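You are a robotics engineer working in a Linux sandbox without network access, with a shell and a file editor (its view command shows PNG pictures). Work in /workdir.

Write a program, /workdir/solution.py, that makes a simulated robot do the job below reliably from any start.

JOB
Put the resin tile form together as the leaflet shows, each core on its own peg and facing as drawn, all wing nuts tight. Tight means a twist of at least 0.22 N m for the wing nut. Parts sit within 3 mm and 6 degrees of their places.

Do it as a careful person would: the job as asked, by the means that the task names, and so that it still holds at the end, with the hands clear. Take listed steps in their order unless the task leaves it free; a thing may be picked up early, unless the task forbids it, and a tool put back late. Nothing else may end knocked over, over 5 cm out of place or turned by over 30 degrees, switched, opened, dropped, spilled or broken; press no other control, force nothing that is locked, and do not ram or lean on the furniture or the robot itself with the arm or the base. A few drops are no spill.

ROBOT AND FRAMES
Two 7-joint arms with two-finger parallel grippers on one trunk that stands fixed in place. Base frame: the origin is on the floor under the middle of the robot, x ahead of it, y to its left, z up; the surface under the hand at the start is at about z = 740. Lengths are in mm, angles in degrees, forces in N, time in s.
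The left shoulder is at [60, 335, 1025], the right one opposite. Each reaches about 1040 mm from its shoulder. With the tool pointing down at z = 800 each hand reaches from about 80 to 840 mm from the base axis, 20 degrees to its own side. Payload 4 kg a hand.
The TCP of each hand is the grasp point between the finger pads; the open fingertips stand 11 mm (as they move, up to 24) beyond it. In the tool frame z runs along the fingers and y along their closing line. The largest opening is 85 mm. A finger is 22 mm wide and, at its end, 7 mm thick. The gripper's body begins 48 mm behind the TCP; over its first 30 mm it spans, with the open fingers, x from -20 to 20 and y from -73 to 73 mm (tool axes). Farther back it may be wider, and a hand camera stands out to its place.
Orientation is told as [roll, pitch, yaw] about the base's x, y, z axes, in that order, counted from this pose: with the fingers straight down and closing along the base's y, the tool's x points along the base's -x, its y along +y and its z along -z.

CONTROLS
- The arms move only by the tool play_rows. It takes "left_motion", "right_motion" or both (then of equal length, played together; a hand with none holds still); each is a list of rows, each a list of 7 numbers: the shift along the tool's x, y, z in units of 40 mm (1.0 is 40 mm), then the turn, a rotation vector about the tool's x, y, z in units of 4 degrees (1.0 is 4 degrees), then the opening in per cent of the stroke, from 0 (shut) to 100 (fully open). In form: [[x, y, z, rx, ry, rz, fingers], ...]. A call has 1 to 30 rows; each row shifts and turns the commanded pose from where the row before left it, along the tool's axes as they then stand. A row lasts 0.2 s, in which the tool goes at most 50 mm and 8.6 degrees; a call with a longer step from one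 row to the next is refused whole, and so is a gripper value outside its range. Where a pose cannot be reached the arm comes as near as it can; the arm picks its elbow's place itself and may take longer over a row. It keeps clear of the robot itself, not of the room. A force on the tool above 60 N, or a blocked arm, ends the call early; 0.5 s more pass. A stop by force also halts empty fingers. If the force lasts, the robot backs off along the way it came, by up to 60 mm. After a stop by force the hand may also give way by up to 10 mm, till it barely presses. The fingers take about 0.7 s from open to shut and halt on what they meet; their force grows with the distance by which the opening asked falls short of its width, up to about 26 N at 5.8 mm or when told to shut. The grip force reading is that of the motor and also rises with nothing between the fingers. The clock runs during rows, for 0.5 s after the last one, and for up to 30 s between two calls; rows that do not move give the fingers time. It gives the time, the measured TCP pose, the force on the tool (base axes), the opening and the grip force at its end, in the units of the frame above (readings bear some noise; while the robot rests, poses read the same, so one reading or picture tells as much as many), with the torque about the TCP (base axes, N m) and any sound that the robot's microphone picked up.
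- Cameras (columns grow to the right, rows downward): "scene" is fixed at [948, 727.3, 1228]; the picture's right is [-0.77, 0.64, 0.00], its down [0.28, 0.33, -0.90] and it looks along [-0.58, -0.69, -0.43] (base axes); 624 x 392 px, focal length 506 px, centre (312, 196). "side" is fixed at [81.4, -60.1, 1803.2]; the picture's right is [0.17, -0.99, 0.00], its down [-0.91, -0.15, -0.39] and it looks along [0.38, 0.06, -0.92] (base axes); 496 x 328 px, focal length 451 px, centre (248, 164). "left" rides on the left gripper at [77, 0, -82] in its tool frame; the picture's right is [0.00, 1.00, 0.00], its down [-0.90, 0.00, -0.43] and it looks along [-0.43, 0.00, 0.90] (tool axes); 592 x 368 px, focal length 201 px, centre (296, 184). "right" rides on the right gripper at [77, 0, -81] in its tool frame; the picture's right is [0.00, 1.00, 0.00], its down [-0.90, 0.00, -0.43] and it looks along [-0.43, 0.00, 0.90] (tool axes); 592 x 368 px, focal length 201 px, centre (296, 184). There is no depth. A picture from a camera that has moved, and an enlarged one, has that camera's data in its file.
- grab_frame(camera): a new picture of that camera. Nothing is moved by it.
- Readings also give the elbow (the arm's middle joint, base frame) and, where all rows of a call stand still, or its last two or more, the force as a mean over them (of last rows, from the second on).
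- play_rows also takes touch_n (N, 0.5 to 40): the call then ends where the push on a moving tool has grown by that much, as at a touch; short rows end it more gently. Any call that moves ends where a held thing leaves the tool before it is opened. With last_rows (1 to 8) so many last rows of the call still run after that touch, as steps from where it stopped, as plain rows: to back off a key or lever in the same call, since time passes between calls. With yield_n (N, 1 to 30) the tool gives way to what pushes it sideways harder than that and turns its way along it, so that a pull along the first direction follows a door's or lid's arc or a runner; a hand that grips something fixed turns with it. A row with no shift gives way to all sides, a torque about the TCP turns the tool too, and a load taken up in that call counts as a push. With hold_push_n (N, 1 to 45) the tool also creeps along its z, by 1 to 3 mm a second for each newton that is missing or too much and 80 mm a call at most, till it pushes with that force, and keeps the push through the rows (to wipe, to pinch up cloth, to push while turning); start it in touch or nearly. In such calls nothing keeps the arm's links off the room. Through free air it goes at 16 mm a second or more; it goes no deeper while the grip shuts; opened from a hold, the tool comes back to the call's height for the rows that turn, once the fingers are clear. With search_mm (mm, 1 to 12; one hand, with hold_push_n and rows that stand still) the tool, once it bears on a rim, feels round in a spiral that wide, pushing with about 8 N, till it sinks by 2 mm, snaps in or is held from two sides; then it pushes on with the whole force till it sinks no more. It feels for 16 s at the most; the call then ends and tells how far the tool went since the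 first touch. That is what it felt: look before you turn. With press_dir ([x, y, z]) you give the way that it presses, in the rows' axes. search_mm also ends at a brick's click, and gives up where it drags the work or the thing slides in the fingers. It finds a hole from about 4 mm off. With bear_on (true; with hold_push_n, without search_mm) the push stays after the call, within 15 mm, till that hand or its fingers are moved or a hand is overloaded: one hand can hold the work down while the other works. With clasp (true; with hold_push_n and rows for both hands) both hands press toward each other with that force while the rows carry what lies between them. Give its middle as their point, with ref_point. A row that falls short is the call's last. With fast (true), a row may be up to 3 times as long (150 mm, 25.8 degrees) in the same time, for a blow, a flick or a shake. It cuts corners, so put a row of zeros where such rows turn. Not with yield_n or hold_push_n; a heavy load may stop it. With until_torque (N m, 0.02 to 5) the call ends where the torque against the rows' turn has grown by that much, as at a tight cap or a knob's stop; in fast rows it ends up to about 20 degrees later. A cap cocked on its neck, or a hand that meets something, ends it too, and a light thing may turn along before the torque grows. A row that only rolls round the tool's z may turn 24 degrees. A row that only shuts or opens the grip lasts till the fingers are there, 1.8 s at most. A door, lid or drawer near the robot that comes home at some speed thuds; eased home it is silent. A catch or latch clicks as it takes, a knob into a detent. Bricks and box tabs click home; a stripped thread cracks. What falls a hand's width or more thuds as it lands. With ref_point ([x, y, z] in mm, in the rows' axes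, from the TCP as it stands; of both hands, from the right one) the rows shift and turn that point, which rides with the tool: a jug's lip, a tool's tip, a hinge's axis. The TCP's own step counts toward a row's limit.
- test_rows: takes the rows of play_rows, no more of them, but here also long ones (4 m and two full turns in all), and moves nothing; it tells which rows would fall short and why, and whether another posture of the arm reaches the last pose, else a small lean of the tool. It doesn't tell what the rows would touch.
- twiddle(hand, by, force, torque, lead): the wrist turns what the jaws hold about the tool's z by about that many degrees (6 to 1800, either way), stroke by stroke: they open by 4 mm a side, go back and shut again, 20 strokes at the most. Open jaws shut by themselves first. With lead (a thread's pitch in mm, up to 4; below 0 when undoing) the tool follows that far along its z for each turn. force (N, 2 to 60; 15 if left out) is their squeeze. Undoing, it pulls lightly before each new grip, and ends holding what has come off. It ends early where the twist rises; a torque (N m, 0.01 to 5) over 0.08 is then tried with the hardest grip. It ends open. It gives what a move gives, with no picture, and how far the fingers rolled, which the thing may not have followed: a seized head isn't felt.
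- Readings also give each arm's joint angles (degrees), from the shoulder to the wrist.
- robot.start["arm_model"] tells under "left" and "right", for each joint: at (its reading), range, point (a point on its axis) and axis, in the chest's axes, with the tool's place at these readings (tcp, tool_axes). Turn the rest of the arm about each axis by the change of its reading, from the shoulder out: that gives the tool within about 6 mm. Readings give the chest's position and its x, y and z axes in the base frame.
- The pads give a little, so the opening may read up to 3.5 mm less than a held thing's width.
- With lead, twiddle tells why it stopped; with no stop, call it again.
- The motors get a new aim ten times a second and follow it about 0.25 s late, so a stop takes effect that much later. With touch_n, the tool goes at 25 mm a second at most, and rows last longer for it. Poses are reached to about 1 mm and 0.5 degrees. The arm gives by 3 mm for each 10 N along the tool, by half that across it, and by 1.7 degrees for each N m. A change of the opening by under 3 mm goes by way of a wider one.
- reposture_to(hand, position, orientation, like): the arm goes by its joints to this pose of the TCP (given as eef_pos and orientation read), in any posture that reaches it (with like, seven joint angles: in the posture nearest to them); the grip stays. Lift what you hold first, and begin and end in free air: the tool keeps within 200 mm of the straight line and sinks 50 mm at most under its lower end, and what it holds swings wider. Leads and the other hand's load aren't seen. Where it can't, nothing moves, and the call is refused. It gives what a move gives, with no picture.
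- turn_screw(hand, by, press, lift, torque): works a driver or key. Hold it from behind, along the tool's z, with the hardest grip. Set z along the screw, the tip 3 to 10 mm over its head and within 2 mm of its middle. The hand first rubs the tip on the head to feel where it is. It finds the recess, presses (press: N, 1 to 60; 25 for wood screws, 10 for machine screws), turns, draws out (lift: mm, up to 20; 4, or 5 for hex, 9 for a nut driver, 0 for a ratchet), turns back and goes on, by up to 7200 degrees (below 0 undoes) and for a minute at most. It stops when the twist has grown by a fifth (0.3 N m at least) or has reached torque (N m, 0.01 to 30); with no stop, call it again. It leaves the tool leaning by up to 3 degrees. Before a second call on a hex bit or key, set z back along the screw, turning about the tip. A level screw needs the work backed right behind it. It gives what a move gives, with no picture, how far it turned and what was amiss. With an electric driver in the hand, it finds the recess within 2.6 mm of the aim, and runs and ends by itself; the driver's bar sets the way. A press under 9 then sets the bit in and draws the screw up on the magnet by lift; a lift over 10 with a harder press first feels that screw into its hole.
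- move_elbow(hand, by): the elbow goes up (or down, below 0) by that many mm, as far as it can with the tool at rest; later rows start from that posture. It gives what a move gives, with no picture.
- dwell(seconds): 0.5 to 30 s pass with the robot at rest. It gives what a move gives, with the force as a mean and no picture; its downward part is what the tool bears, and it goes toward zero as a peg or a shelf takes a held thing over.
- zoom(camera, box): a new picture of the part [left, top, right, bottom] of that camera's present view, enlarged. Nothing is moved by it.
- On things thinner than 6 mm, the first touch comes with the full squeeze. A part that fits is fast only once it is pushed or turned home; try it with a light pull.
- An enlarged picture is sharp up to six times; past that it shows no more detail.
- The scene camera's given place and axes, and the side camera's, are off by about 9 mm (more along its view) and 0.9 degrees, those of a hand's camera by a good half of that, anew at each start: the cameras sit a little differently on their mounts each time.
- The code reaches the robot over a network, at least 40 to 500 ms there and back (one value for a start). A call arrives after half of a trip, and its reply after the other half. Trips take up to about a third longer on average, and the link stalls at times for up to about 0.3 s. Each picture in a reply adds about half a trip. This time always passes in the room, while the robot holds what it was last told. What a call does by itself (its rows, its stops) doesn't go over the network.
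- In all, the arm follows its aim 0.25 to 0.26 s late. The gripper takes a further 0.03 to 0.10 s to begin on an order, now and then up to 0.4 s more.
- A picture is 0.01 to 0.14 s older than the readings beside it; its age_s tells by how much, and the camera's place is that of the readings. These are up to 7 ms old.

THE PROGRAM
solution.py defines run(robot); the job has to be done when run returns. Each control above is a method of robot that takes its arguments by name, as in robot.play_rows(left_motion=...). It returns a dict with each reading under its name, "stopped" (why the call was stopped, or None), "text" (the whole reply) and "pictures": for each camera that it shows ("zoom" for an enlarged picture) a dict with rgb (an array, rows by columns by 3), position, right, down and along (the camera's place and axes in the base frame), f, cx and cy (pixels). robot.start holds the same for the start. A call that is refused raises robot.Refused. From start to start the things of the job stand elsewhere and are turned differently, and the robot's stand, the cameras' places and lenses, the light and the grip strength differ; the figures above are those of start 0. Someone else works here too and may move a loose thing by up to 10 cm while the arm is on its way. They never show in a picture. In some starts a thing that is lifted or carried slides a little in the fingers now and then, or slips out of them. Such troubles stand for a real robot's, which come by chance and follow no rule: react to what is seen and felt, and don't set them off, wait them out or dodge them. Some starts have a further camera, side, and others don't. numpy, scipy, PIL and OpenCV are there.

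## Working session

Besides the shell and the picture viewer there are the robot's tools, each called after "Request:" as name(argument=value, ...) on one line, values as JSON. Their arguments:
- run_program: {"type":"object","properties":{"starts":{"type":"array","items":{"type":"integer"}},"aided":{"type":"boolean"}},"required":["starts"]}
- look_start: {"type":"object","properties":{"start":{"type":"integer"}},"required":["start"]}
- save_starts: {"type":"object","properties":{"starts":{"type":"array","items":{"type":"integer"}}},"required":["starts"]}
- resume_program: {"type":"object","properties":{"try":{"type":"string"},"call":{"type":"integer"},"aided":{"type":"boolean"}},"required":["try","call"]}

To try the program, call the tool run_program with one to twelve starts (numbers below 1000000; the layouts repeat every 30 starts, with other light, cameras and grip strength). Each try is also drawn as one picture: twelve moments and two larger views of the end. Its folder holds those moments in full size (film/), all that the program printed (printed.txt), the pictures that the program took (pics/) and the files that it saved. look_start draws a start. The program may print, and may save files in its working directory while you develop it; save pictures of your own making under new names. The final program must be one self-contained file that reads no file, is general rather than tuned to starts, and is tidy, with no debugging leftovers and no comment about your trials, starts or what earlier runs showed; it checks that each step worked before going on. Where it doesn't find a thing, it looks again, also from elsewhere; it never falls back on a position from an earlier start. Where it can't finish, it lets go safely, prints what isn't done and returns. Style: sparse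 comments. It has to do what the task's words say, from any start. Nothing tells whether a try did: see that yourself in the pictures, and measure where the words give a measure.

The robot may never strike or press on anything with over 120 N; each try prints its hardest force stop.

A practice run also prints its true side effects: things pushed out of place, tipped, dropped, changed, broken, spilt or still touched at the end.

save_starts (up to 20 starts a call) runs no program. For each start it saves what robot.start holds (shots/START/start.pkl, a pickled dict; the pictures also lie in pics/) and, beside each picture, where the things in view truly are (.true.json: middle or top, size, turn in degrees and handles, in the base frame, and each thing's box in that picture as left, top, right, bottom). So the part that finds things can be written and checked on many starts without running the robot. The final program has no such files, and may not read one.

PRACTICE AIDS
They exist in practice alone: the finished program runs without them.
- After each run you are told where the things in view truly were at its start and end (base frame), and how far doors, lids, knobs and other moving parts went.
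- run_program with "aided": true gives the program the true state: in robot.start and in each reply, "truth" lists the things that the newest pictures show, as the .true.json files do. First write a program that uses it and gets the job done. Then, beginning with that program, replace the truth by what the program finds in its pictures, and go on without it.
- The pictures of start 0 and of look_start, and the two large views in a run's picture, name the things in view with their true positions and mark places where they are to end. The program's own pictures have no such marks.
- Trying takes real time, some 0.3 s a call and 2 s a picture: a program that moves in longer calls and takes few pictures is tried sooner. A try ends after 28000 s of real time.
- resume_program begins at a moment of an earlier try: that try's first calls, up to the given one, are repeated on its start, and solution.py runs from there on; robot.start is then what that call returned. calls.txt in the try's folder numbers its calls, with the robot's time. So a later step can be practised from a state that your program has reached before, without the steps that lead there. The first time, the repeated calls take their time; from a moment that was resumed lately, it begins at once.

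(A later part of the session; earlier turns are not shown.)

```bash
cd /workdir; wc -l src/*.py; cat src/h_job.py
```

```text
    93 src/a_head.py
   242 src/b_shapes.py
   283 src/c_arm.py
   364 src/d_vision.py
   284 src/e_planner.py
   337 src/f_bench.py
   210 src/g_hands.py
   237 src/h_job.py
    76 src/z_debug.py
  2126 total

# ---------------------------------------------------------------- the job

ATTEMPTS, SCANS = 20, 4
NUDGES = 1.2 * np.array([ORIGIN, X, -X, Y, -Y])
HUB, PAST_WINGS = 15, 45
TIGHT = 0.36


class Assembly(Handler):
    def goals(self, thing, place, arm=None):
        """The poses in which the thing may go to its place, and the kind of turn that each is."""
        shape = thing.shape
        if len(thing.tried) >= shape.keys:
            thing.tried.clear()
            thing.misses += 1
        turns = np.array(spins(Z, 12)) if shape is NUT else shape.symmetries
        goals = self.plate.T @ place @ pose(NUDGES[thing.misses % len(NUDGES)] * (shape is WALL), turns)
        kinds = np.arange(len(turns)) % shape.keys
        wanted = ~np.isin(kinds, list(thing.tried))
        if shape is NUT and arm:
            wanted &= np.abs(arm.posture(goals @ arm.grasp)[3] + 70) < 35
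        return goals[wanted], kinds[wanted]

    def sits(self, thing, place, tolerance):
        T = inverse(self.plate.T @ place) @ thing.T
        if thing.shape is NUT:
            return np.hypot(*T[:2, 3]) < tolerance and -3 < T[2, 3] < 14 and angle(T[:3, 2], Z) < 12
        distance, turned = thing.offset(self.plate.T @ place)
        return distance < tolerance and turned < min(5, 250 / thing.shape.radius)

    def choose(self, shape, place):
        """A loose part of this shape; first of all one that is on the plate already."""
        if not self.loose(shape) and self.scans < SCANS:
            self.scans += 1
            self.discover(shape, self.scan(0.25 * (-1) ** self.scans), LIKELY - 0.02 * self.scans)
        if not self.loose(shape):
            raise Trouble('it is nowhere to be seen')

        def rank(thing):
            x, y, z = apply(inverse(self.plate.T), thing.centre)
            return (thing.score < SURE, not (abs(x) < 70 and abs(y) < 150 and z > 0), thing.moves == 0,
                    np.hypot(x - place[0, 3], y - place[1, 3]))
        return min(self.loose(shape), key=rank)

    def insert(self, arm, goal, entry):
        """Returns whether the held thing went all the way down."""
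        thing = arm.held
        short = self.lower(arm, goal, entry, 2.5 if thing.shape.radius > 40 else 4, 2.5)
        if thing.shape is NUT:
            return self.start_thread(arm, goal, short)
        may_search = short < entry - 5 or (thing.shape is not WALL and (thing.shape.keys == 1 or thing.misses))
        if short > 1.5 and may_search:
            arm.feel_for_hole()
            short = arm.load[2, 3] - goal[2, 3]
            log('searched', P(inverse(goal) @ arm.load), F(arm), arm.reading['stopped'])  #dbg
        down = short < min(entry / 4, 5)
        if down and thing.shape is ROUND:
            self.centre_turn(arm, goal)
        return down

    def centre_turn(self, arm, goal):
        """Turns a core that looks the same all round to the middle of the play on its peg."""
        start, ends = arm.tool, []
        for sense in (1, -1):
            arm.spin(goal[:3, 3], 22 * sense, 1.5, until_torque=0.06)
            ends.append(turn_vector(arm.tool[:3, :3] @ start[:3, :3].T)[2])
        log('play', ends)  #dbg
        arm.spin(goal[:3, 3], (ends[0] - ends[1]) / 2, 3)

    def start_thread(self, arm, goal, short):
        """Turns the nut under light pressure till it is down over the stud's tip."""
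        for searching in (False, True):
            if searching:
                arm.feel_for_hole()
                log('searched', P(inverse(goal) @ arm.load), F(arm), arm.reading['stopped'])  #dbg
            arm.spin(arm.load[:3, 3], -90, 8, hold_push_n=4, until_torque=0.15)
            log('thread', P(inverse(goal) @ arm.load), F(arm), arm.reading['stopped'])  #dbg
            if arm.load[2, 3] - goal[2, 3] < 10.5:
                return True
        return False

    def seat(self, arm, place, entry):
        """Brings the held thing to its place; returns whether it was then seen to sit there."""
        thing, shape = arm.held, arm.held.shape
        for _ in range(len(NUDGES) if shape is WALL else shape.keys + 2):
            goals, kinds = self.goals(thing, place, arm)
            plan = self.bring(arm, lambda planner: planner.goal_targets(goals))
            if not plan.arm:
                break
            log('goal', plan.choice, plan.cost, P(plan.target @ arm.grasp))  #dbg
            if self.insert(arm, plan.target, entry):
                self.release(arm)
                views = arm.pictures(shape, thing.T, 8)
                start = thing.T if shape is NUT else pose(self.plate.T[:3] @ place[:, 3], plan.target[:3, :3])
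                seen = fit(shape, start, views, self.others(thing), (1.5, 1), FLAT)
                log('confirm', seen.score, P(inverse(plan.target) @ seen.T), truth(seen), pic=(views, [seen], self.others(thing)))  #dbg
                thing.T = seen.T if seen.score > 0.5 else thing.T
                return seen.score > 0.5 and self.sits(thing, place, 1.8)
            thing.tried.add(kinds[plan.choice])
            self.lift(arm, entry + 10 + plan.target[2, 3] - arm.load[2, 3])
        self.put_down(arm)
        self.measure_form()
        return False

    def attempt(self, thing, place, entry):
        """Brings a thing to its place, or nearer to where that can be done; returns whether it sits."""
        self.inspect(thing)
        if self.sits(thing, place, 2.7):
            return True
        plan = self.planner(thing).plan(self.goals(thing, place)[0])
        if not plan.arm:
            self.drag(thing)
            return False
        log('plan', plan.arm.name, plan.cost, plan.choice, 'grasp', P(plan.grasp), plan.width, 'tool', P(thing.T @ plan.grasp @ plan.slant))  #dbg
        self.pick(thing, plan)
        arm = plan.arm
        if plan.choice is None:
            if nearest_rest(thing.shape, plan.target)[1] > 10 and (thing.shape is WALL or thing.moves > 1):
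                arm = self.hand_over(arm)
            self.put_down(arm)
            return False
        return self.seat(arm, place, entry)

    def install(self, shape, place, entry):
        """entry is how far above its place a part first meets its pegs, studs or grooves."""
        self.shunned, self.scans = [], 0
        for _ in range(ATTEMPTS):
            log('=====', shape.name, place[:3, 3], _)  #dbg
            try:
                self.recover()
                thing = self.choose(shape, place)
                if self.attempt(thing, place, entry) and (shape is not NUT or self.tighten(thing, place)):
                    self.placed.append(thing)
                    thing.views = []
                    return
            except Trouble as trouble:
                print(f'{shape.name}: {trouble}; trying again')
        raise Trouble(f'a {shape.name} could not be put in its place')

    def tighten(self, nut, place):
        """Screws down a nut that is on its stud; returns whether it is down and tight."""
        seat = (self.plate.T @ place)[:3, 3]
        centre = seat + (fingertip(HUB) - 6.5) * Z
        arm = min(self.arms, key=lambda arm: arm.reach(pose(centre, tool_turn(ORIGIN, np.arange(0, 360, 30)))).min()
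                  + (apart(arm.aim, arm.home)[0] < 20))
        wings = np.degrees(np.arctan2(nut.T[1, 0], nut.T[0, 0]))
        arm.opening, tight = PAST_WINGS, False
        for stroke in range(30):
            tools = pose(centre, tool_turn(ORIGIN, wings + np.array([0, 180])))
            tool = tools[np.abs(arm.posture(tools)[3] + 70).argmin()]
            if stroke:
                arm.go(tool, spin=23, fast=True)
                if apart(arm.tool, tool)[0] > 1.2:
                    arm.take_bearings()
                    arm.go(tool)
            else:
                self.travel(arm, shifted(tool, 30 * Z))
                if arm.feel(tool, Z, range(27, 14, -3), range(12, -1, -3), 4):
                    break
            idle = arm.torque
            arm.grip(0)
            if abs(arm.width - HUB) > 4:
                log('hub missed', arm.width)  #dbg
                break
            if arm.screw(180, 15, until_torque=0.14):
                tight = self.torque_up(arm, idle)
            log('stroke', stroke, arm.twist, arm.width, P(inverse(self.plate.T @ place) @ arm.tool), F(arm), arm.read('elbow').round())  #dbg
            wings = lean_and_yaw(arm.tool[:3, :3])[1]
            arm.grip(PAST_WINGS)
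            if tight:
                break
        arm.grip(PAST_WINGS)
        arm.withdraw(STANDOFF)
        nut.T = pose(seat, turn(wings * Z))
        self.inspect(nut)
        log('nut', tight, P(inverse(self.plate.T @ place) @ nut.T))  #dbg
        return tight and np.linalg.norm(nut.centre - seat) < 2.8

    def torque_up(self, arm, idle):
        """Turns on slowly; returns whether the nut then stands still under the full twist."""
        for _ in range(5):
            before, room = arm.tool, 165 - arm.twist
            if room < 8:
                break
            stopped = arm.screw(min(room, 58), 2, until_torque=max(TIGHT + idle - arm.torque, 0.2))
            log(' slow', arm.twist, lean_and_yaw(arm.tool[:3, :3])[1], arm.width, stopped, idle, F(arm))  #dbg
            if stopped and apart(before, arm.tool)[1] < 3:
                return True
        return False

    def steps(self, cores):
        """The leaflet's steps in their order: shape, place and entry height of each part."""
        yield LINER, pose(4 * Z, turn(90 * Z)), 18
        self.measure_form()
        for side in (1, -1):
            yield WALL, pose([36 * side, 0, 17], turn(90 * side * Z)), STUD_TOP
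        walls = self.placed[-2:]
        self.measure_form(*walls)
        for groove in GROOVES:
            a, b = (apply(inverse(self.plate.T) @ wall.T, [[groove, 0, 0], [-groove, 0, 0]]) for wall in walls)
            a, b = (ends[np.abs(ends[:, 1] - groove).argmin()] for ends in (a, b))
            yield DIVIDER, pose((a + b) / 2 * [1, 1, 0] + 21 * Z, turn(swing(X, (a - b) * [1, 1, 0]))), 26
        self.measure_form()
        for core, place in cores.items():
            yield core, place, 10
        self.measure_form()
        for side in (1, -1):
            yield BAR, pose([0, 117 * side, 39]), 23
        self.measure_form()
        for x, y in STUDS:
            yield NUT, pose([x, y, NUT_SEAT]), 13

    def clear(self):
        """Lets go of everything and takes the hands away."""
        steps = [functools.partial(step, arm) for step in (self.let_go, self.park) for arm in self.arms]
        for step in (self.recover, self.recover, *steps):
            try:
                step()
            except Trouble as trouble:
                print(f'While clearing the hands: {trouble}')

    def report(self):
        missing = collections.Counter(PARTS) - collections.Counter(thing.shape for thing in self.placed)
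        parts = ', '.join(f'{count} x {shape.name}' for shape, count in missing.items())
        print(f'Not done: {parts}.' if missing else 'The form is put together and the wing nuts are tight.')


def run(robot):
    assembly = Assembly(robot)
    try:
        for step in assembly.steps(assembly.set_up()):
            assembly.install(*step)
    except (Trouble, robot.Refused) as trouble:
        print(f'Stopped: {trouble}')
    assembly.clear()
    assembly.report()
```

```bash
cd /workdir; cat src/c_arm.py
```

```text
# ---------------------------------------------------------------- arms

def camera_pose(picture):
    u, _, v = np.linalg.svd(np.array([picture['right'], picture['down'], picture['along']]).T)
    return pose(picture['position'], u @ v)


class Arm:
    def __init__(self, robot, name):
        self.robot, self.name, self.reading = robot, name, robot.start
        self.side = 1 if name == 'left' else -1
        self.aim, self.opening = self.tool, 85.0
        self.held = self.grasp = self.span = None
        model = robot.start['arm_model'][name]
        joints = np.array(model['point']) + robot.start['chest position']
        self.chain = np.array(model['at']), joints, unit(model['axis']), self.tool
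        self.ranges = np.transpose(model['range'])
        self.shoulder = joints[1]
        self.upper = np.linalg.norm(joints[3] - joints[1])
        self.fore = np.linalg.norm(joints[5] - joints[3])
        self.hand = np.linalg.norm(np.array(model['tcp']) - model['point'][5])
        self.lens = robot.start['pictures'][name]
        self.mount = inverse(self.tool) @ camera_pose(self.lens)
        self.mount_error = np.eye(4)
        self.limit = 560
        self.home = pose([380, self.side * 480, 1030], tool_turn(ORIGIN, self.side * 90))

    def read(self, key):
        return np.array(self.reading[f'{self.name}_{key}'], float)

    @property
    def tool(self):
        R = Rotation.from_euler('xyz', self.read('orientation'), degrees=True).as_matrix()
        return pose(self.read('eef_pos'), R @ DOWN)

    @property
    def width(self):
        return float(self.read('grip_width'))

    @property
    def twist(self):
        return self.side * self.read('joint angles')[6]

    @property
    def torque(self):
        return self.read('wrist_torque')[2]

    def links(self, angles):
        """The tool's pose and the joints' places and axes at these joint angles."""
        rest, places, axes, tool = self.chain
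        T, lines = np.eye(4), []
        for place, axis, R in zip(places, axes, turn(axes * (angles - rest)[:, None])):
            lines.append((apply(T, place), T[:3, :3] @ axis))
            T = T @ pose(place - R @ place, R)
        return T @ tool, *np.transpose(lines, (1, 0, 2))

    def swivel(self, angles):
        """How far the elbow is swung from its highest place."""
        _, shoulder, _, elbow, _, wrist, _ = self.links(angles)[1]
        return angle(np.cross(wrist - shoulder, elbow - shoulder), np.cross(wrist - shoulder, Z))

    def forecast(self, poses):
        """The joint angles at each of these poses; the robot moves its joints as little as it can."""
        angles = self.read('joint angles')
        for goal in poses:
            for _ in range(2):
                tool, places, axes = self.links(angles)
                jacobian = np.vstack([np.cross(axes, tool[:3, 3] - places).T / 1000, axes.T])
                miss = np.append(np.degrees(goal[:3, 3] - tool[:3, 3]) / 1000, turn_vector(goal[:3, :3] @ tool[:3, :3].T))
                free = np.ones(7)
                for _ in range(2):
                    J = jacobian * free
                    wanted = angles + J.T @ np.linalg.solve(J @ J.T + 1e-4 * np.eye(6), miss)
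                    free = wanted == np.clip(wanted, *self.ranges)
                angles = np.clip(wanted, *self.ranges)
            yield angles

    def at_ease(self, poses, strict):
        """The first of the poses, as long as the elbow stays in the work space.

        If strict, it must also stay up, and the wrist must not flip over.
        """
        farthest = max(self.limit + 50, self.side * self.read('elbow')[1] + 15)
        widest = max(50, self.swivel(self.read('joint angles')) + 5) if strict else np.inf
        for count, angles in enumerate(self.forecast(poses)):
            if self.side * self.links(angles)[1][3, 1] > farthest or self.swivel(angles) > widest:
                return poses[:count]
            if strict and (angles[5] < 6 or abs(angles[4]) > 130):
                return poses[:0]
        return poses

    def raise_elbow(self, tolerated):
        if self.swivel(self.read('joint angles')) > tolerated:
            before = self.swivel(self.read('joint angles')), self.tool  #dbg
            self.reading = self.robot.move_elbow(hand=self.name, by=350)
            log('raised elbow', self.name, before[0], self.swivel(self.read('joint angles')), apart(before[1], self.tool), apart(self.aim, self.tool), self.reading['stopped'], self.reading['text'][:100], v=2)  #dbg
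            self.follow(self.reading['stopped'])

    @property
    def wound(self):
        """Whether the shoulder is turned so far round that it nears its stop."""
        turned, raised = self.read('joint angles')[:2]
        return abs(turned) > (90 if raised < 0 else 140)

    def unwind(self):
        """Takes the plain posture; the hand must be at home, where that hardly moves it."""
        with contextlib.suppress(self.robot.Refused):
            before = self.read('joint angles')  #dbg
            self.reading = self.robot.reposture_to(hand=self.name, position=self.home[:3, 3].tolist(),
                                                   orientation=[0, 0, 90 * self.side], like=[-20, 8, 0, 101, 0, 71, 110])
            log('unwound', self.name, before, self.read('joint angles'), apart(self.tool, self.home), self.reading['stopped'])  #dbg
            self.take_bearings()

    def posture(self, tools):
        """Wrist place, spare reach, wrist bend, twist and droop at tool poses, with the elbow up and out."""
        x, y, z, p = np.moveaxis(tools[..., :3, :], -1, 0)
        wrist = p - self.hand * z
        length, e = np.linalg.norm(wrist - self.shoulder, axis=-1), unit(wrist - self.shoulder)
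        spare = np.minimum(self.upper + self.fore - length, length - 270)
        d = np.minimum(length, self.upper + self.fore - 0.1)[..., None]
        along = (self.upper ** 2 - self.fore ** 2 + d ** 2) / (2 * d)
        up = unit(Z - e * e[..., 2:])
        up = unit(up - 0.47 * self.side * np.cross(e, up))
        forearm = e * (d - along) - up * np.sqrt(np.maximum(self.upper ** 2 - along ** 2, 0))
        twist = np.degrees(np.arctan2(-(forearm * y).sum(-1), (forearm * x).sum(-1)))
        return wrist, spare, angle(forearm, z), twist, 90 - angle(np.cross(forearm, np.cross(e, up)), z)

    def strain(self, tools):
        """A cost for nearness to the arm's limits; infinite out of reach."""
        wrist, spare, bend, twist, droop = self.posture(tools)
        reached = ((spare > 5) & (bend > 22) & (bend < 113) & (np.abs(twist) < 160) & (droop > -5)
                   & ((wrist[..., 0] > 240) | (wrist[..., 2] > 1010)) & (self.side * wrist[..., 1] > -240)
                   & (self.side * wrist[..., 1] < self.limit) & (self.side * tools[..., 1, 3] < self.limit))
        excesses = 30 - spare, np.abs(twist) - 135, 40 - bend, bend - 103, 15 - droop
        return np.where(reached, sum(np.maximum(excess, 0) / 15 for excess in excesses), np.inf)

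    def reach(self, tools):
        """The strain of getting to tool poses from above."""
        return np.maximum(self.strain(tools), self.strain(shifted(tools, 110 * Z)))

    def route(self, goals, step, spin):
        """Poses from the present aim through the goals, turning the way that keeps the wrist in its range."""
        poses, twist = [self.aim], self.twist
        for goal in goals:
            (lean0, yaw0), (lean1, yaw1) = lean_and_yaw(poses[-1][:3, :3]), lean_and_yaw(goal[:3, :3])
            yaw = wrap(yaw1 - yaw0)
            if apart(poses[-1], goal)[1] > 10:
                wanted = twist - self.posture(goal)[3]
                yaw = wanted + wrap(yaw - wanted)
            twist -= yaw
            start, shift = poses[-1][:3, 3], goal[:3, 3] - poses[-1][:3, 3]
            count = int(max(np.linalg.norm(shift) / step, (abs(yaw) + np.linalg.norm(lean1 - lean0)) / spin)) + 1
            poses += [pose(start + s * shift, tool_turn(lean0 + s * (lean1 - lean0), yaw0 + s * yaw))
                      for s in np.arange(1, count + 1) / count]
        return np.array(poses)

    def row(self, shift=ORIGIN, spin=ORIGIN):
        return [float(v) for v in (*shift / 40, *spin / 4, min(self.opening / 0.85, 100))]

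    def rows(self, poses):
        return [self.row(T[:3, 3], turn_vector(T[:3, :3])) for T in inverse(poses[:-1]) @ poses[1:]]

    def play(self, rows, **options):
        """Returns whether a touch, a twist or a search cut the rows short; any other stop is trouble."""
        for first in range(0, len(rows), 30):
            batch = rows[first:first + 30]
            self.reading = self.robot.play_rows(**{f'{self.name}_motion': batch}, **options)
            for row in np.array(batch):
                self.aim = self.aim @ pose(40 * row[:3], turn(4 * row[3:6]))
            stopped = self.reading['stopped']
            self.follow(stopped or 'hold_push_n' in options)
            if stopped and ('left the tool' in stopped or not {'touch_n', 'until_torque', 'hold_push_n'} & set(options)):
                raise Trouble(stopped)
            if stopped:
                return True
        return False

    def follow(self, cut_short):
        """Keeps the aim in step with the robot's own, which is not told."""
        distance, turned = apart(self.aim, self.tool)
        if (distance > 7 or turned > 1.2) and not cut_short: log('resync', self.name, P(inverse(self.aim) @ self.tool), v=2)  #dbg
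        if turned > 1.2 or 'now the measured one' in self.reading['text']:
            self.aim = self.tool
        elif distance > 7 or cut_short:
            self.aim = pose(self.tool[:3, 3], self.aim[:3, :3])

    def can_follow(self, poses):
        rows = self.rows(poses[np.unique(np.linspace(0, len(poses) - 1, 25).round().astype(int))])
        try:
            text = self.robot.test_rows(**{f'{self.name}_motion': rows})['text']
            self.last = text  #dbg
            if 'every row is in reach' not in text: log('unreachable', P(poses[-1]), np.round(self.posture(poses[-1])[1:]), text[-230:], v=2)  #dbg
            return 'every row is in reach' in text
        except self.robot.Refused:
            return False

    def go(self, *goals, step=30, spin=8, **options):
        return self.play(self.rows(self.route(goals, step, spin)) + [self.row()], **options)

    def take_bearings(self):
        log('bearings', P(inverse(self.aim) @ self.tool), v=2)  #dbg
        self.aim = self.tool

    def feel(self, goal, way, far, near, force):
        """Passes through the poses that lie these distances from the goal; returns whether it touched anything.

        It takes its bearings between the far and the near ones, as a slow move ends truer than a fast one.
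        """
        def through(distances):
            return self.play(self.rows(np.array([self.aim, *shifted(goal, np.outer(distances, way))])), touch_n=force)
        if through(far):
            return True
        self.take_bearings()
        return through(near)

    def withdraw(self, distance):
        self.go(self.aim @ pose(-distance * Z), step=12)

    def lift(self, height):
        """Raises what is held; returns whether it came freely."""
        return not self.go(shifted(self.aim, height * Z), step=5, touch_n=12)

    def feel_for_hole(self):
        self.play([self.row()] * 3, hold_push_n=8, search_mm=3, press_dir=[float(v) for v in -self.tool[2, :3]])

    def spin(self, point, by, step, **options):
        """Turns about the upright line through a point."""
        turns = pose(R=turn(np.outer(np.linspace(0, by, int(abs(by) / step) + 2), Z)))
        return self.play(self.rows(pose(point) @ turns @ pose(-point) @ self.aim), **options)

    def screw(self, by, step, **options):
        """Turns clockwise about the tool's axis and follows a thread down."""
        count = int(by / step) + 1
        return self.play([self.row(by / count / 360 * THREAD * Z, by / count * Z)] * count, **options)

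    def grip(self, opening):
        self.opening = opening
        self.play([self.row()])

    @property
    def load(self):
        """The pose of the held thing."""
        return self.tool @ inverse(self.grasp)

    @property
    def boxes(self):
        return gripper_boxes(max(self.opening, self.width), 1)

    def lowest(self, tools):
        """The height of the lowest point of the gripper and of what it holds."""
        points = [box_corners(*box) for box in self.boxes]
        points += [apply(inverse(self.grasp), self.held.shape.corners)] if self.held else []
        return (tools[..., 2, :3] @ np.vstack(points).T).min(-1) + tools[..., 2, 3]

    def pixels(self, tools, points):
        to_camera = inverse(tools @ self.mount @ self.mount_error)[..., None, :3, :]
        q = (to_camera[..., :3] @ points[..., None])[..., 0] + to_camera[..., 3]
        return q[..., :2] / np.maximum(q[..., 2:], 1) * self.lens['f'] + [self.lens['cx'], self.lens['cy']]

    def framing(self, tools, points):
        """A cost for how small the points show; infinite if they are cut off or lie behind the fingers."""
        size = np.array(self.lens['rgb'].shape[1::-1])
        finger_row = self.pixels(np.eye(4), np.array([[11.0, 0, 13]]))[0, 1]
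        uv = self.pixels(tools, points)
        free = ((uv > 0) & (uv < [size[0], min(finger_row, size[1])])).all((-1, -2))
        span = np.ptp(uv, axis=-2) / size
        return np.where(free, np.log(span.max(-1) / span.min(-1)), np.inf)

    def picture(self, points):
        """An enlarged picture that takes in the points."""
        size = np.array(self.lens['rgb'].shape[1::-1])
        uv = np.clip(self.pixels(self.tool, points), 0, size)
        half = size / 2 * np.clip((np.ptp(uv, axis=0) / size).max(), 1 / 6, 1)
        middle = np.clip((uv.min(0) + uv.max(0)) / 2, half, size - half)
        box = [float(v) for v in (*(middle - half), *(middle + half))]
        return View(self.robot.zoom(camera=self.name, box=box)['pictures']['zoom'], self)

    def pictures(self, shape, T, margin):
        """Pictures of a shape at about this pose, of a long one in two halves."""
        low, high = shape.bounds + [[-margin], [margin]]
        halves = [(low, high)] if shape.radius < 100 else [(low, high * [0.1, 1, 1]), (low * [0.1, 1, 1], high)]
        return [self.picture(apply(T, box_corners(*half))) for half in halves]
```

```bash
cd /workdir; cat src/g_hands.py; cat src/z_debug.py; cat build.py
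```

```text
# ---------------------------------------------------------------- handling

STANDOFF = 40


class Handler(Bench):
    """Takes things up and puts them down."""

    def __init__(self, robot):
        super().__init__(robot)
        self.shunned, self.doubted, self.stalls = [], False, 0

    def planner(self, thing):
        return Planner(thing, self.others(thing), self.board.T, self.arms, self.shunned)

    def opening(self, thing, tool, width):
        """The widest useful opening for which there is room."""
        obstacles = Obstacles.of(self.others(thing))
        gap = next((gap for gap in (8, 5) if obstacles.gripper_clearance(tool[None], width, gap)[0] > 2), GAP)
        return min(width + 2 * gap, 85)

    def pick(self, thing, plan):
        arm, shape, others = plan.arm, thing.shape, self.others(thing)
        tool = thing.T @ plan.grasp @ plan.slant
        arm.opening = self.opening(thing, tool, plan.width)
        self.shunned.append(tool)
        self.travel(arm, tool @ pose(-STANDOFF * Z))
        views = arm.pictures(shape, thing.T, 10)
        T = fit(shape, thing.T, thing.views + views, others, (1,), FLAT).T
        score, thing.views = rate(shape, T[None], in_sight(shape, T, views, others), 0.7)[0][0], []
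        log('last look', score, apart(T, thing.T), truth(Thing(shape, T)), pic=(views, [Thing(shape, T)], others))  #dbg
        self.doubted = score < 0.3 and not self.doubted
        if self.doubted:
            self.shunned.pop()
            raise Trouble('it seems to have been moved')
        if score >= 0.3:
            thing.T = T
        self.take_hold(arm, thing, plan)
        self.shunned.pop()
        self.lift(arm, 15)

    def lift(self, arm, height):
        if not arm.lift(height):
            self.release(arm)
            raise Trouble('it is stuck')

    def take_hold(self, arm, thing, plan):
        tool, opening = thing.T @ plan.grasp @ plan.slant, arm.opening
        growth = fingertip(plan.width) - fingertip(opening)
        skimming = thing.toppled and arm.lowest(tool @ pose(growth * Z)) - thing.corners[:, 2].min() < 1.5
        near = [*range(20, 6, -4), 6, 4.5, 3, 1.5, 0, *(np.arange(-1, -5.5 - growth, -1) if skimming else [0])]
        if arm.feel(tool, -tool[:3, 2], range(STANDOFF - 3, 21, -3), near, 4):
            log('touched at', skimming, P(inverse(tool) @ arm.tool), F(arm))  #dbg
            if (inverse(tool) @ arm.tool)[2, 3] < -5:
                arm.withdraw(STANDOFF)
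                raise Trouble('the fingers met something')
            arm.withdraw(growth + 0.7)
        arm.grip(0)
        miss = inverse(tool) @ arm.tool
        log('gripped', arm.width, plan.width, P(miss), F(arm))  #dbg
        if not max(plan.width - 4.5, plan.width / 3) < arm.width < plan.width + 2:
            arm.grip(opening)
            arm.withdraw(STANDOFF)
            raise Trouble('the fingers did not close on it')
        arm.held, arm.span, self.stalls = thing, plan.width, 0
        arm.grasp = plan.grasp @ pose(miss[:3, 3] * [1, 0, 1], turn(turn_vector(miss[:3, :3]) * Y))

    def check_grasp(self, arm):
        """Measures how the thing lies between the fingers, where it may have slid or turned."""
        shape = arm.held.shape
        if arm.width < arm.span / 3:
            raise Trouble('the fingers are empty')
        views = arm.pictures(shape, arm.load, 10)
        tool = views[0].tool
        T, axes = tool @ inverse(arm.grasp), np.kron(np.eye(2), tool[:3, :3])
        firm, free = (axes @ np.diag([k, 3, k, 30, k, 30]) @ axes.T for k in (3, 0.01))
        found = fit(shape, T, views, (), (0.8,), firm)
        held = found  #dbg
        pads, sights = tool @ pose((fingertip(arm.span) - 6) * Z), [(view, shape.sketch) for view in views]
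        pitches = np.arange(-8, 9) * min(200 / shape.radius, 6)
        slides = np.array(list(itertools.product(range(-9, 10, 3), [0], range(-3, 13, 3), [0], pitches, [0])))
        skews = random.uniform([-6, -2, -3, -10, -10, -8], [6, 2, 9, 10, 10, 8], (4000, 6))
        for steps, stiffness, margin in ((slides, free, 0.07), (skews, LOOSE, 0.22)):
            poses = pads @ pose(steps[:, :3], turn(steps[:, 3:])) @ inverse(pads) @ T
            poses = align(likeliest(shape, poses, sights, 1.5, 60), sights, (2, 1.5, 1, 1, 0.7), stiffness)
            slid = [fit(shape, start, views, (), (1,), stiffness)
                    for start in [T, *distinct(shape, poses, rate(shape, poses, sights, 0.7)[0], 4, 1.5)]]
            found = max([found] + [one for one in slid if one.score > 0.35 and one.evidence > found.evidence],
                        key=lambda one: one.score - margin * (one is not found) - apart(one.T, T)[1] / 100)
            if found.score > 0.5:
                break
        best = max(slid, key=lambda one: one.evidence)  #dbg
        log('in hand', arm.width, held.score, D(tool, T, held.T), '| slid', best.score, D(tool, T, best.T), truth(Thing(shape, T), tool), '' if found is held else 'TAKEN' + D(tool, T, found.T), pic=(views, [found, best]))  #dbg
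        if found.score > 0.25:
            arm.grasp = inverse(found.T) @ tool
        arm.held.T = arm.load

    def bring(self, arm, targets):
        """Carries the held thing to above the best target; returns the plan for it, as the thing then lies in the hand."""
        planner = self.planner(arm.held)
        plan = planner.onward(arm, targets(planner))
        if plan.arm:
            self.travel(arm, self.raised(arm, plan.target @ arm.grasp))
        self.check_grasp(arm)
        return planner.onward(arm, targets(planner))

    def lower(self, arm, target, entry, force, beyond):
        """Lowers the held thing, slowly where it may touch; returns by how much it stopped short."""
        tool = target @ arm.grasp
        self.travel(arm, shifted(tool, (entry + 20) * Z))
        slow = np.arange(entry + 4, max(entry - 4, 3), -1.2)
        near = [*slow, *np.arange(entry - 4, 3, -4), *np.arange(3, -beyond - 0.1, -1), -beyond]
        touched = arm.feel(tool, Z, entry + np.array([17, 14, 11, 8, 6, 5]), near, force)
        log('lowered', touched, 'at', P(inverse(target) @ arm.load), F(arm))  #dbg
        return arm.load[2, 3] - target[2, 3]

    def release(self, arm):
        thing, arm.held = arm.held, None
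        thing.T, thing.handled = arm.load, True
        arm.grip(self.opening(thing, arm.tool, max(arm.span, arm.width)))
        arm.withdraw(STANDOFF)

    def put_down(self, arm):
        thing = arm.held
        thing.moves += 1
        plan = self.bring(arm, Planner.rest_targets)
        if not plan.arm:
            plan = self.bring(arm, lambda planner: planner.rest_targets(False))
        if not plan.arm:
            return self.let_go(arm)
        log('put down', P(inverse(self.board.T) @ plan.target), P(plan.target @ arm.grasp), plan.cost)  #dbg
        self.lower(arm, plan.target, 8, 3, 1)
        self.release(arm)
        thing.T = self.fallen(thing)

    def let_go(self, arm):
        """Sets a held thing down on whatever is below it."""
        if arm.held:
            arm.go(shifted(arm.aim, (self.board.centre[2] + TABLE - arm.lowest(arm.aim)) * Z), step=4, touch_n=3)
            self.release(arm)

    def fallen(self, thing):
        """Where a thing that was let go probably lies."""
        T = nearest_rest(thing.shape, thing.T)[0]
        return shifted(T, (self.board.centre[2] + MAT - apply(T, thing.shape.corners)[:, 2].min()) * Z)

    def hand_over(self, giver):
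        """Passes the held thing to the other hand, which takes it so that it can hold it upright."""
        thing, taker = giver.held, next(arm for arm in self.arms if arm is not giver)
        self.travel(giver, self.raised(giver, giver.aim))
        self.check_grasp(giver)
        for tool, plan in self.planner(thing).meetings(giver, taker):
            if self.try_travel(giver, tool):
                break
        else:
            return giver
        self.check_grasp(giver)
        taker.opening = min(plan.width + 16, 85)
        standoff = thing.T @ plan.grasp @ pose(-STANDOFF * Z)
        way = [standoff @ pose(-90 * Z), standoff]
        log('meeting', P(thing.T), P(tool), P(standoff), plan.cost, P(plan.grasp))  #dbg
        if not taker.can_follow(taker.route([*way, thing.T @ plan.grasp], 50, 14)):
            log('cannot meet', taker.last)  #dbg
            self.shunned.append(tool)
            return giver
        taker.go(*way)
        views = giver.pictures(thing.shape, thing.T, 10) + taker.pictures(thing.shape, thing.T, 10)
        seen = fit(thing.shape, thing.T, views, [view.fingers for view in views], stiffness=10 * LOOSE)
        log('meeting seen', seen.score, apart(seen.T, thing.T), pic=(views, [seen]))  #dbg
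        thing.T = seen.T
        try:
            self.take_hold(taker, thing, plan)
        except Trouble:
            taker.go(way[0], taker.home)
            raise
        giver.held = None
        giver.grip(min(giver.span + 24, 85))
        giver.go(giver.aim @ pose(-130 * Z), giver.home)
        return taker

    def drag(self, thing):
        """Slides a thing that cannot be gripped where it lies into the open, with the fingertips pressed on it."""
        plan, shift = self.planner(thing).slide()
        if not plan.arm:
            raise Trouble('it can be neither gripped nor slid')
        arm, tool = plan.arm, thing.T @ plan.grasp
        log('drag', P(tool), shift, plan.cost)  #dbg
        arm.opening = 0
        self.travel(arm, shifted(tool, 25 * Z))
        if arm.feel(tool, Z, [22, 18, 14], range(12, -9, -2), 3):
            rows = arm.rows(arm.route([shifted(arm.aim, shift)], 3, 8))
            arm.play(rows, hold_push_n=6, press_dir=[float(v) for v in -tool[2, :3]])
            log('dragged', P(arm.tool), F(arm))  #dbg
            thing.T = shifted(thing.T, shift)
        arm.go(shifted(arm.aim, STANDOFF * Z))

    def recover(self):
        """After trouble: puts down what a hand still holds, and notes where anything else may have fallen."""
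        for arm in self.arms:
            if arm.held:
                arm.grip(0)
                self.stalls += 1
                if arm.width < arm.span / 3:
                    arm.held.T = arm.load
                    arm.held.T, arm.held = self.fallen(arm.held), None
                elif self.stalls < 3:
                    self.put_down(arm)
                else:
                    self.let_go(arm)

# ---- debug
import os, pickle, time, sys
LEVEL_V = 2
CLOCK = {'t': 0.0, 'n': 0, 'truth': [], 'pics': 0, 't0': time.time(), 'calls': 0}
np.set_printoptions(precision=2, suppress=True, linewidth=250)
LOGF = open('log.txt', 'w')
NAMES = {'floor liner': LINER, 'grooved wall': WALL, 'clamp bar': BAR, 'divider': DIVIDER, 'wing nut': NUT, 'red triangle core': TRIANGLE, 'green round core': ROUND, 'yellow diamond core': DIAMOND, 'blue cross core': CROSS}
def fmt(a):
    if isinstance(a, (float, np.floating)): return f'{a:.2f}'
    if isinstance(a, (tuple, list)): return '(' + ' '.join(fmt(x) for x in a) + ')'
    if isinstance(a, np.ndarray): return '[' + ' '.join(fmt(x) for x in a) + ']' if a.ndim else fmt(float(a))
    return str(a)
def V3(v, d=1): return '[' + ' '.join(f'{x:.{d}f}' for x in v) + ']'
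def P(T):
    R = T[:3, :3]
    if R[2, 2] < -0.3:
        lean, yaw = lean_and_yaw(R); return f'{V3(T[:3, 3])}v{V3(lean[:2], 0)}{yaw:.0f}'
    lean = swing(Z, R[:, 2]); L = turn(-lean) @ R
    return f'{V3(T[:3, 3])}^{V3(lean[:2])}{np.degrees(np.arctan2(L[1, 0], L[0, 0])):.1f}'
def D(tool, A, B):
    R = tool[:3, :3]; return V3(R.T @ (B[:3, 3] - A[:3, 3])) + V3(R.T @ turn_vector(B[:3, :3] @ A[:3, :3].T))
def F(arm): return 'F' + V3(arm.read('ft_force')) + 'T' + V3(arm.read('wrist_torque'), 2)
def truth(thing, tool=None):
    ts = [t for t in CLOCK['truth'] if NAMES.get(t['name']) is thing.shape]
    if not ts: return ''
    t = min(ts, key=lambda t: np.linalg.norm(t['centre'] - thing.centre)); d = t['centre'] - thing.centre
    return f"true{V3(d if tool is None else tool[:3, :3].T @ d)}y{t['yaw']:.0f}t{t['tilt']}"
def overlay(view, things, others):
    im = view.rgb.copy()
    for k, t in enumerate(things):
        for v, e in in_sight(t.shape, t.T, [view], others):
            m = view.match(e, t.T[None]); uv = view.project(apply(t.T, e[:, 0]))
            for p, w, c in zip(uv, m.weight[0], m.credit(0.5)[0]):
                if w > 0: cv2.circle(im, tuple(int(x) for x in np.rint(p)), 1, ((0, 255, 255) if c > 0.5 else (255, 0, 255)) if k == 0 else (255, 255, 0), -1 if k == 0 else 1)
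    return im
def pack(v): return dict(jpg=cv2.imencode('.png', v.rgb)[1], f=v.f, middle=v.middle, tool=v.tool, arm=v.arm.name, mount=v.arm.mount, error=v.arm.mount_error, w=v.fingers.shape.bounds[1, 1])
def log(*a, v=1, pic=None, **k):
    if v > 5: return
    tag = ''
    if pic and pic[0]:
        CLOCK['n'] += 1; tag = f" #{CLOCK['n']}"
        ims = [overlay(view, pic[1], pic[2] if len(pic) > 2 else ()) for view in pic[0][:4]]
        cv2.imwrite(f"d{CLOCK['n']:03d}.jpg", np.hstack(ims)[..., ::-1], [1, 88])
        if KEEP: pickle.dump(dict(what=a[0], views=[pack(x) for x in pic[0]], things=[(t.shape.name, t.T) for t in pic[1]], others=[(t.shape.name, t.T) for t in (pic[2] if len(pic) > 2 else ())], truth=CLOCK['truth']), open(f"d{CLOCK['n']:03d}.pkl", 'wb'))
    print(f"{CLOCK['t']:.0f} {'  ' * (v - 1)}" + ' '.join(fmt(x) for x in a) + tag, file=LOGF, flush=True)
def keep(name, views, bench):
    CLOCK['n'] += 1
    pickle.dump(dict(views=[pack(x) for x in views], others=[(t.shape.name, t.T) for t in bench.things], truth=CLOCK['start']), open(f"{name}{CLOCK['n']:03d}.pkl", 'wb'))
_print = print
def print(*a, **k):
    if 'file' not in k: log('PRINT', *a)
    if 'file' in k or 'trying again' not in str(a[0]): _print(*a, **k)
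class Spy:
    def __init__(s, robot):
        s.r, s.start, s.Refused = robot, robot.start, robot.Refused; CLOCK['start'] = robot.start.get('truth', [])
    def __getattr__(s, name):
        def call(**k):
            t0 = time.time(); r = getattr(s.r, name)(**k); CLOCK['calls'] += 1; CLOCK[name] = CLOCK.get(name, 0) + time.time() - t0
            if 't' in r: CLOCK['t'] = r['t']
            if CLOCK['t'] > 4300 or time.time() - CLOCK['t0'] > 8000: raise RuntimeError('time cap')
            if r.get('truth'): CLOCK['truth'] = r['truth']
            if r.get('stopped'): log('stop', f"call {CLOCK['calls']}", r['stopped'][:170], v=2)
            for key in r:
                if 'sound' in key or 'heard' in key or 'microphone' in key: log('SOUND', r[key])
            return r
        return call
KEEP = True
_run = run
def run(robot):
    import traceback
    try: MAIN(Spy(robot))
    except Exception:
        log(traceback.format_exc()); _print(traceback.format_exc()[-900:])
    log('END real', time.time() - CLOCK['t0'], 'calls', CLOCK['calls'], 'cpu', time.process_time(), 'rss', __import__('resource').getrusage(0).ru_maxrss // 1024, {k: round(CLOCK.get(k, 0)) for k in ('play_rows', 'test_rows', 'zoom')})
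MAIN = _run
"""build.py final | debug [extra.py]"""
import sys, re, glob
src = ''.join(open(f).read().rstrip('\n') + '\n\n' for f in sorted(glob.glob('/workdir/src/[a-h]_*.py'))).rstrip('\n') + '\n'
if sys.argv[1] == 'final':
    src = ''.join(l for l in src.splitlines(True) if not l.rstrip().endswith('#dbg'))
else:
    src += open('/workdir/src/z_debug.py').read() + ''.join(open(f).read() for f in sys.argv[2:])
compile(src, 'solution.py', 'exec')
open('/workdir/solution.py', 'w').write(src)
print(len(src.splitlines()), 'lines')
```

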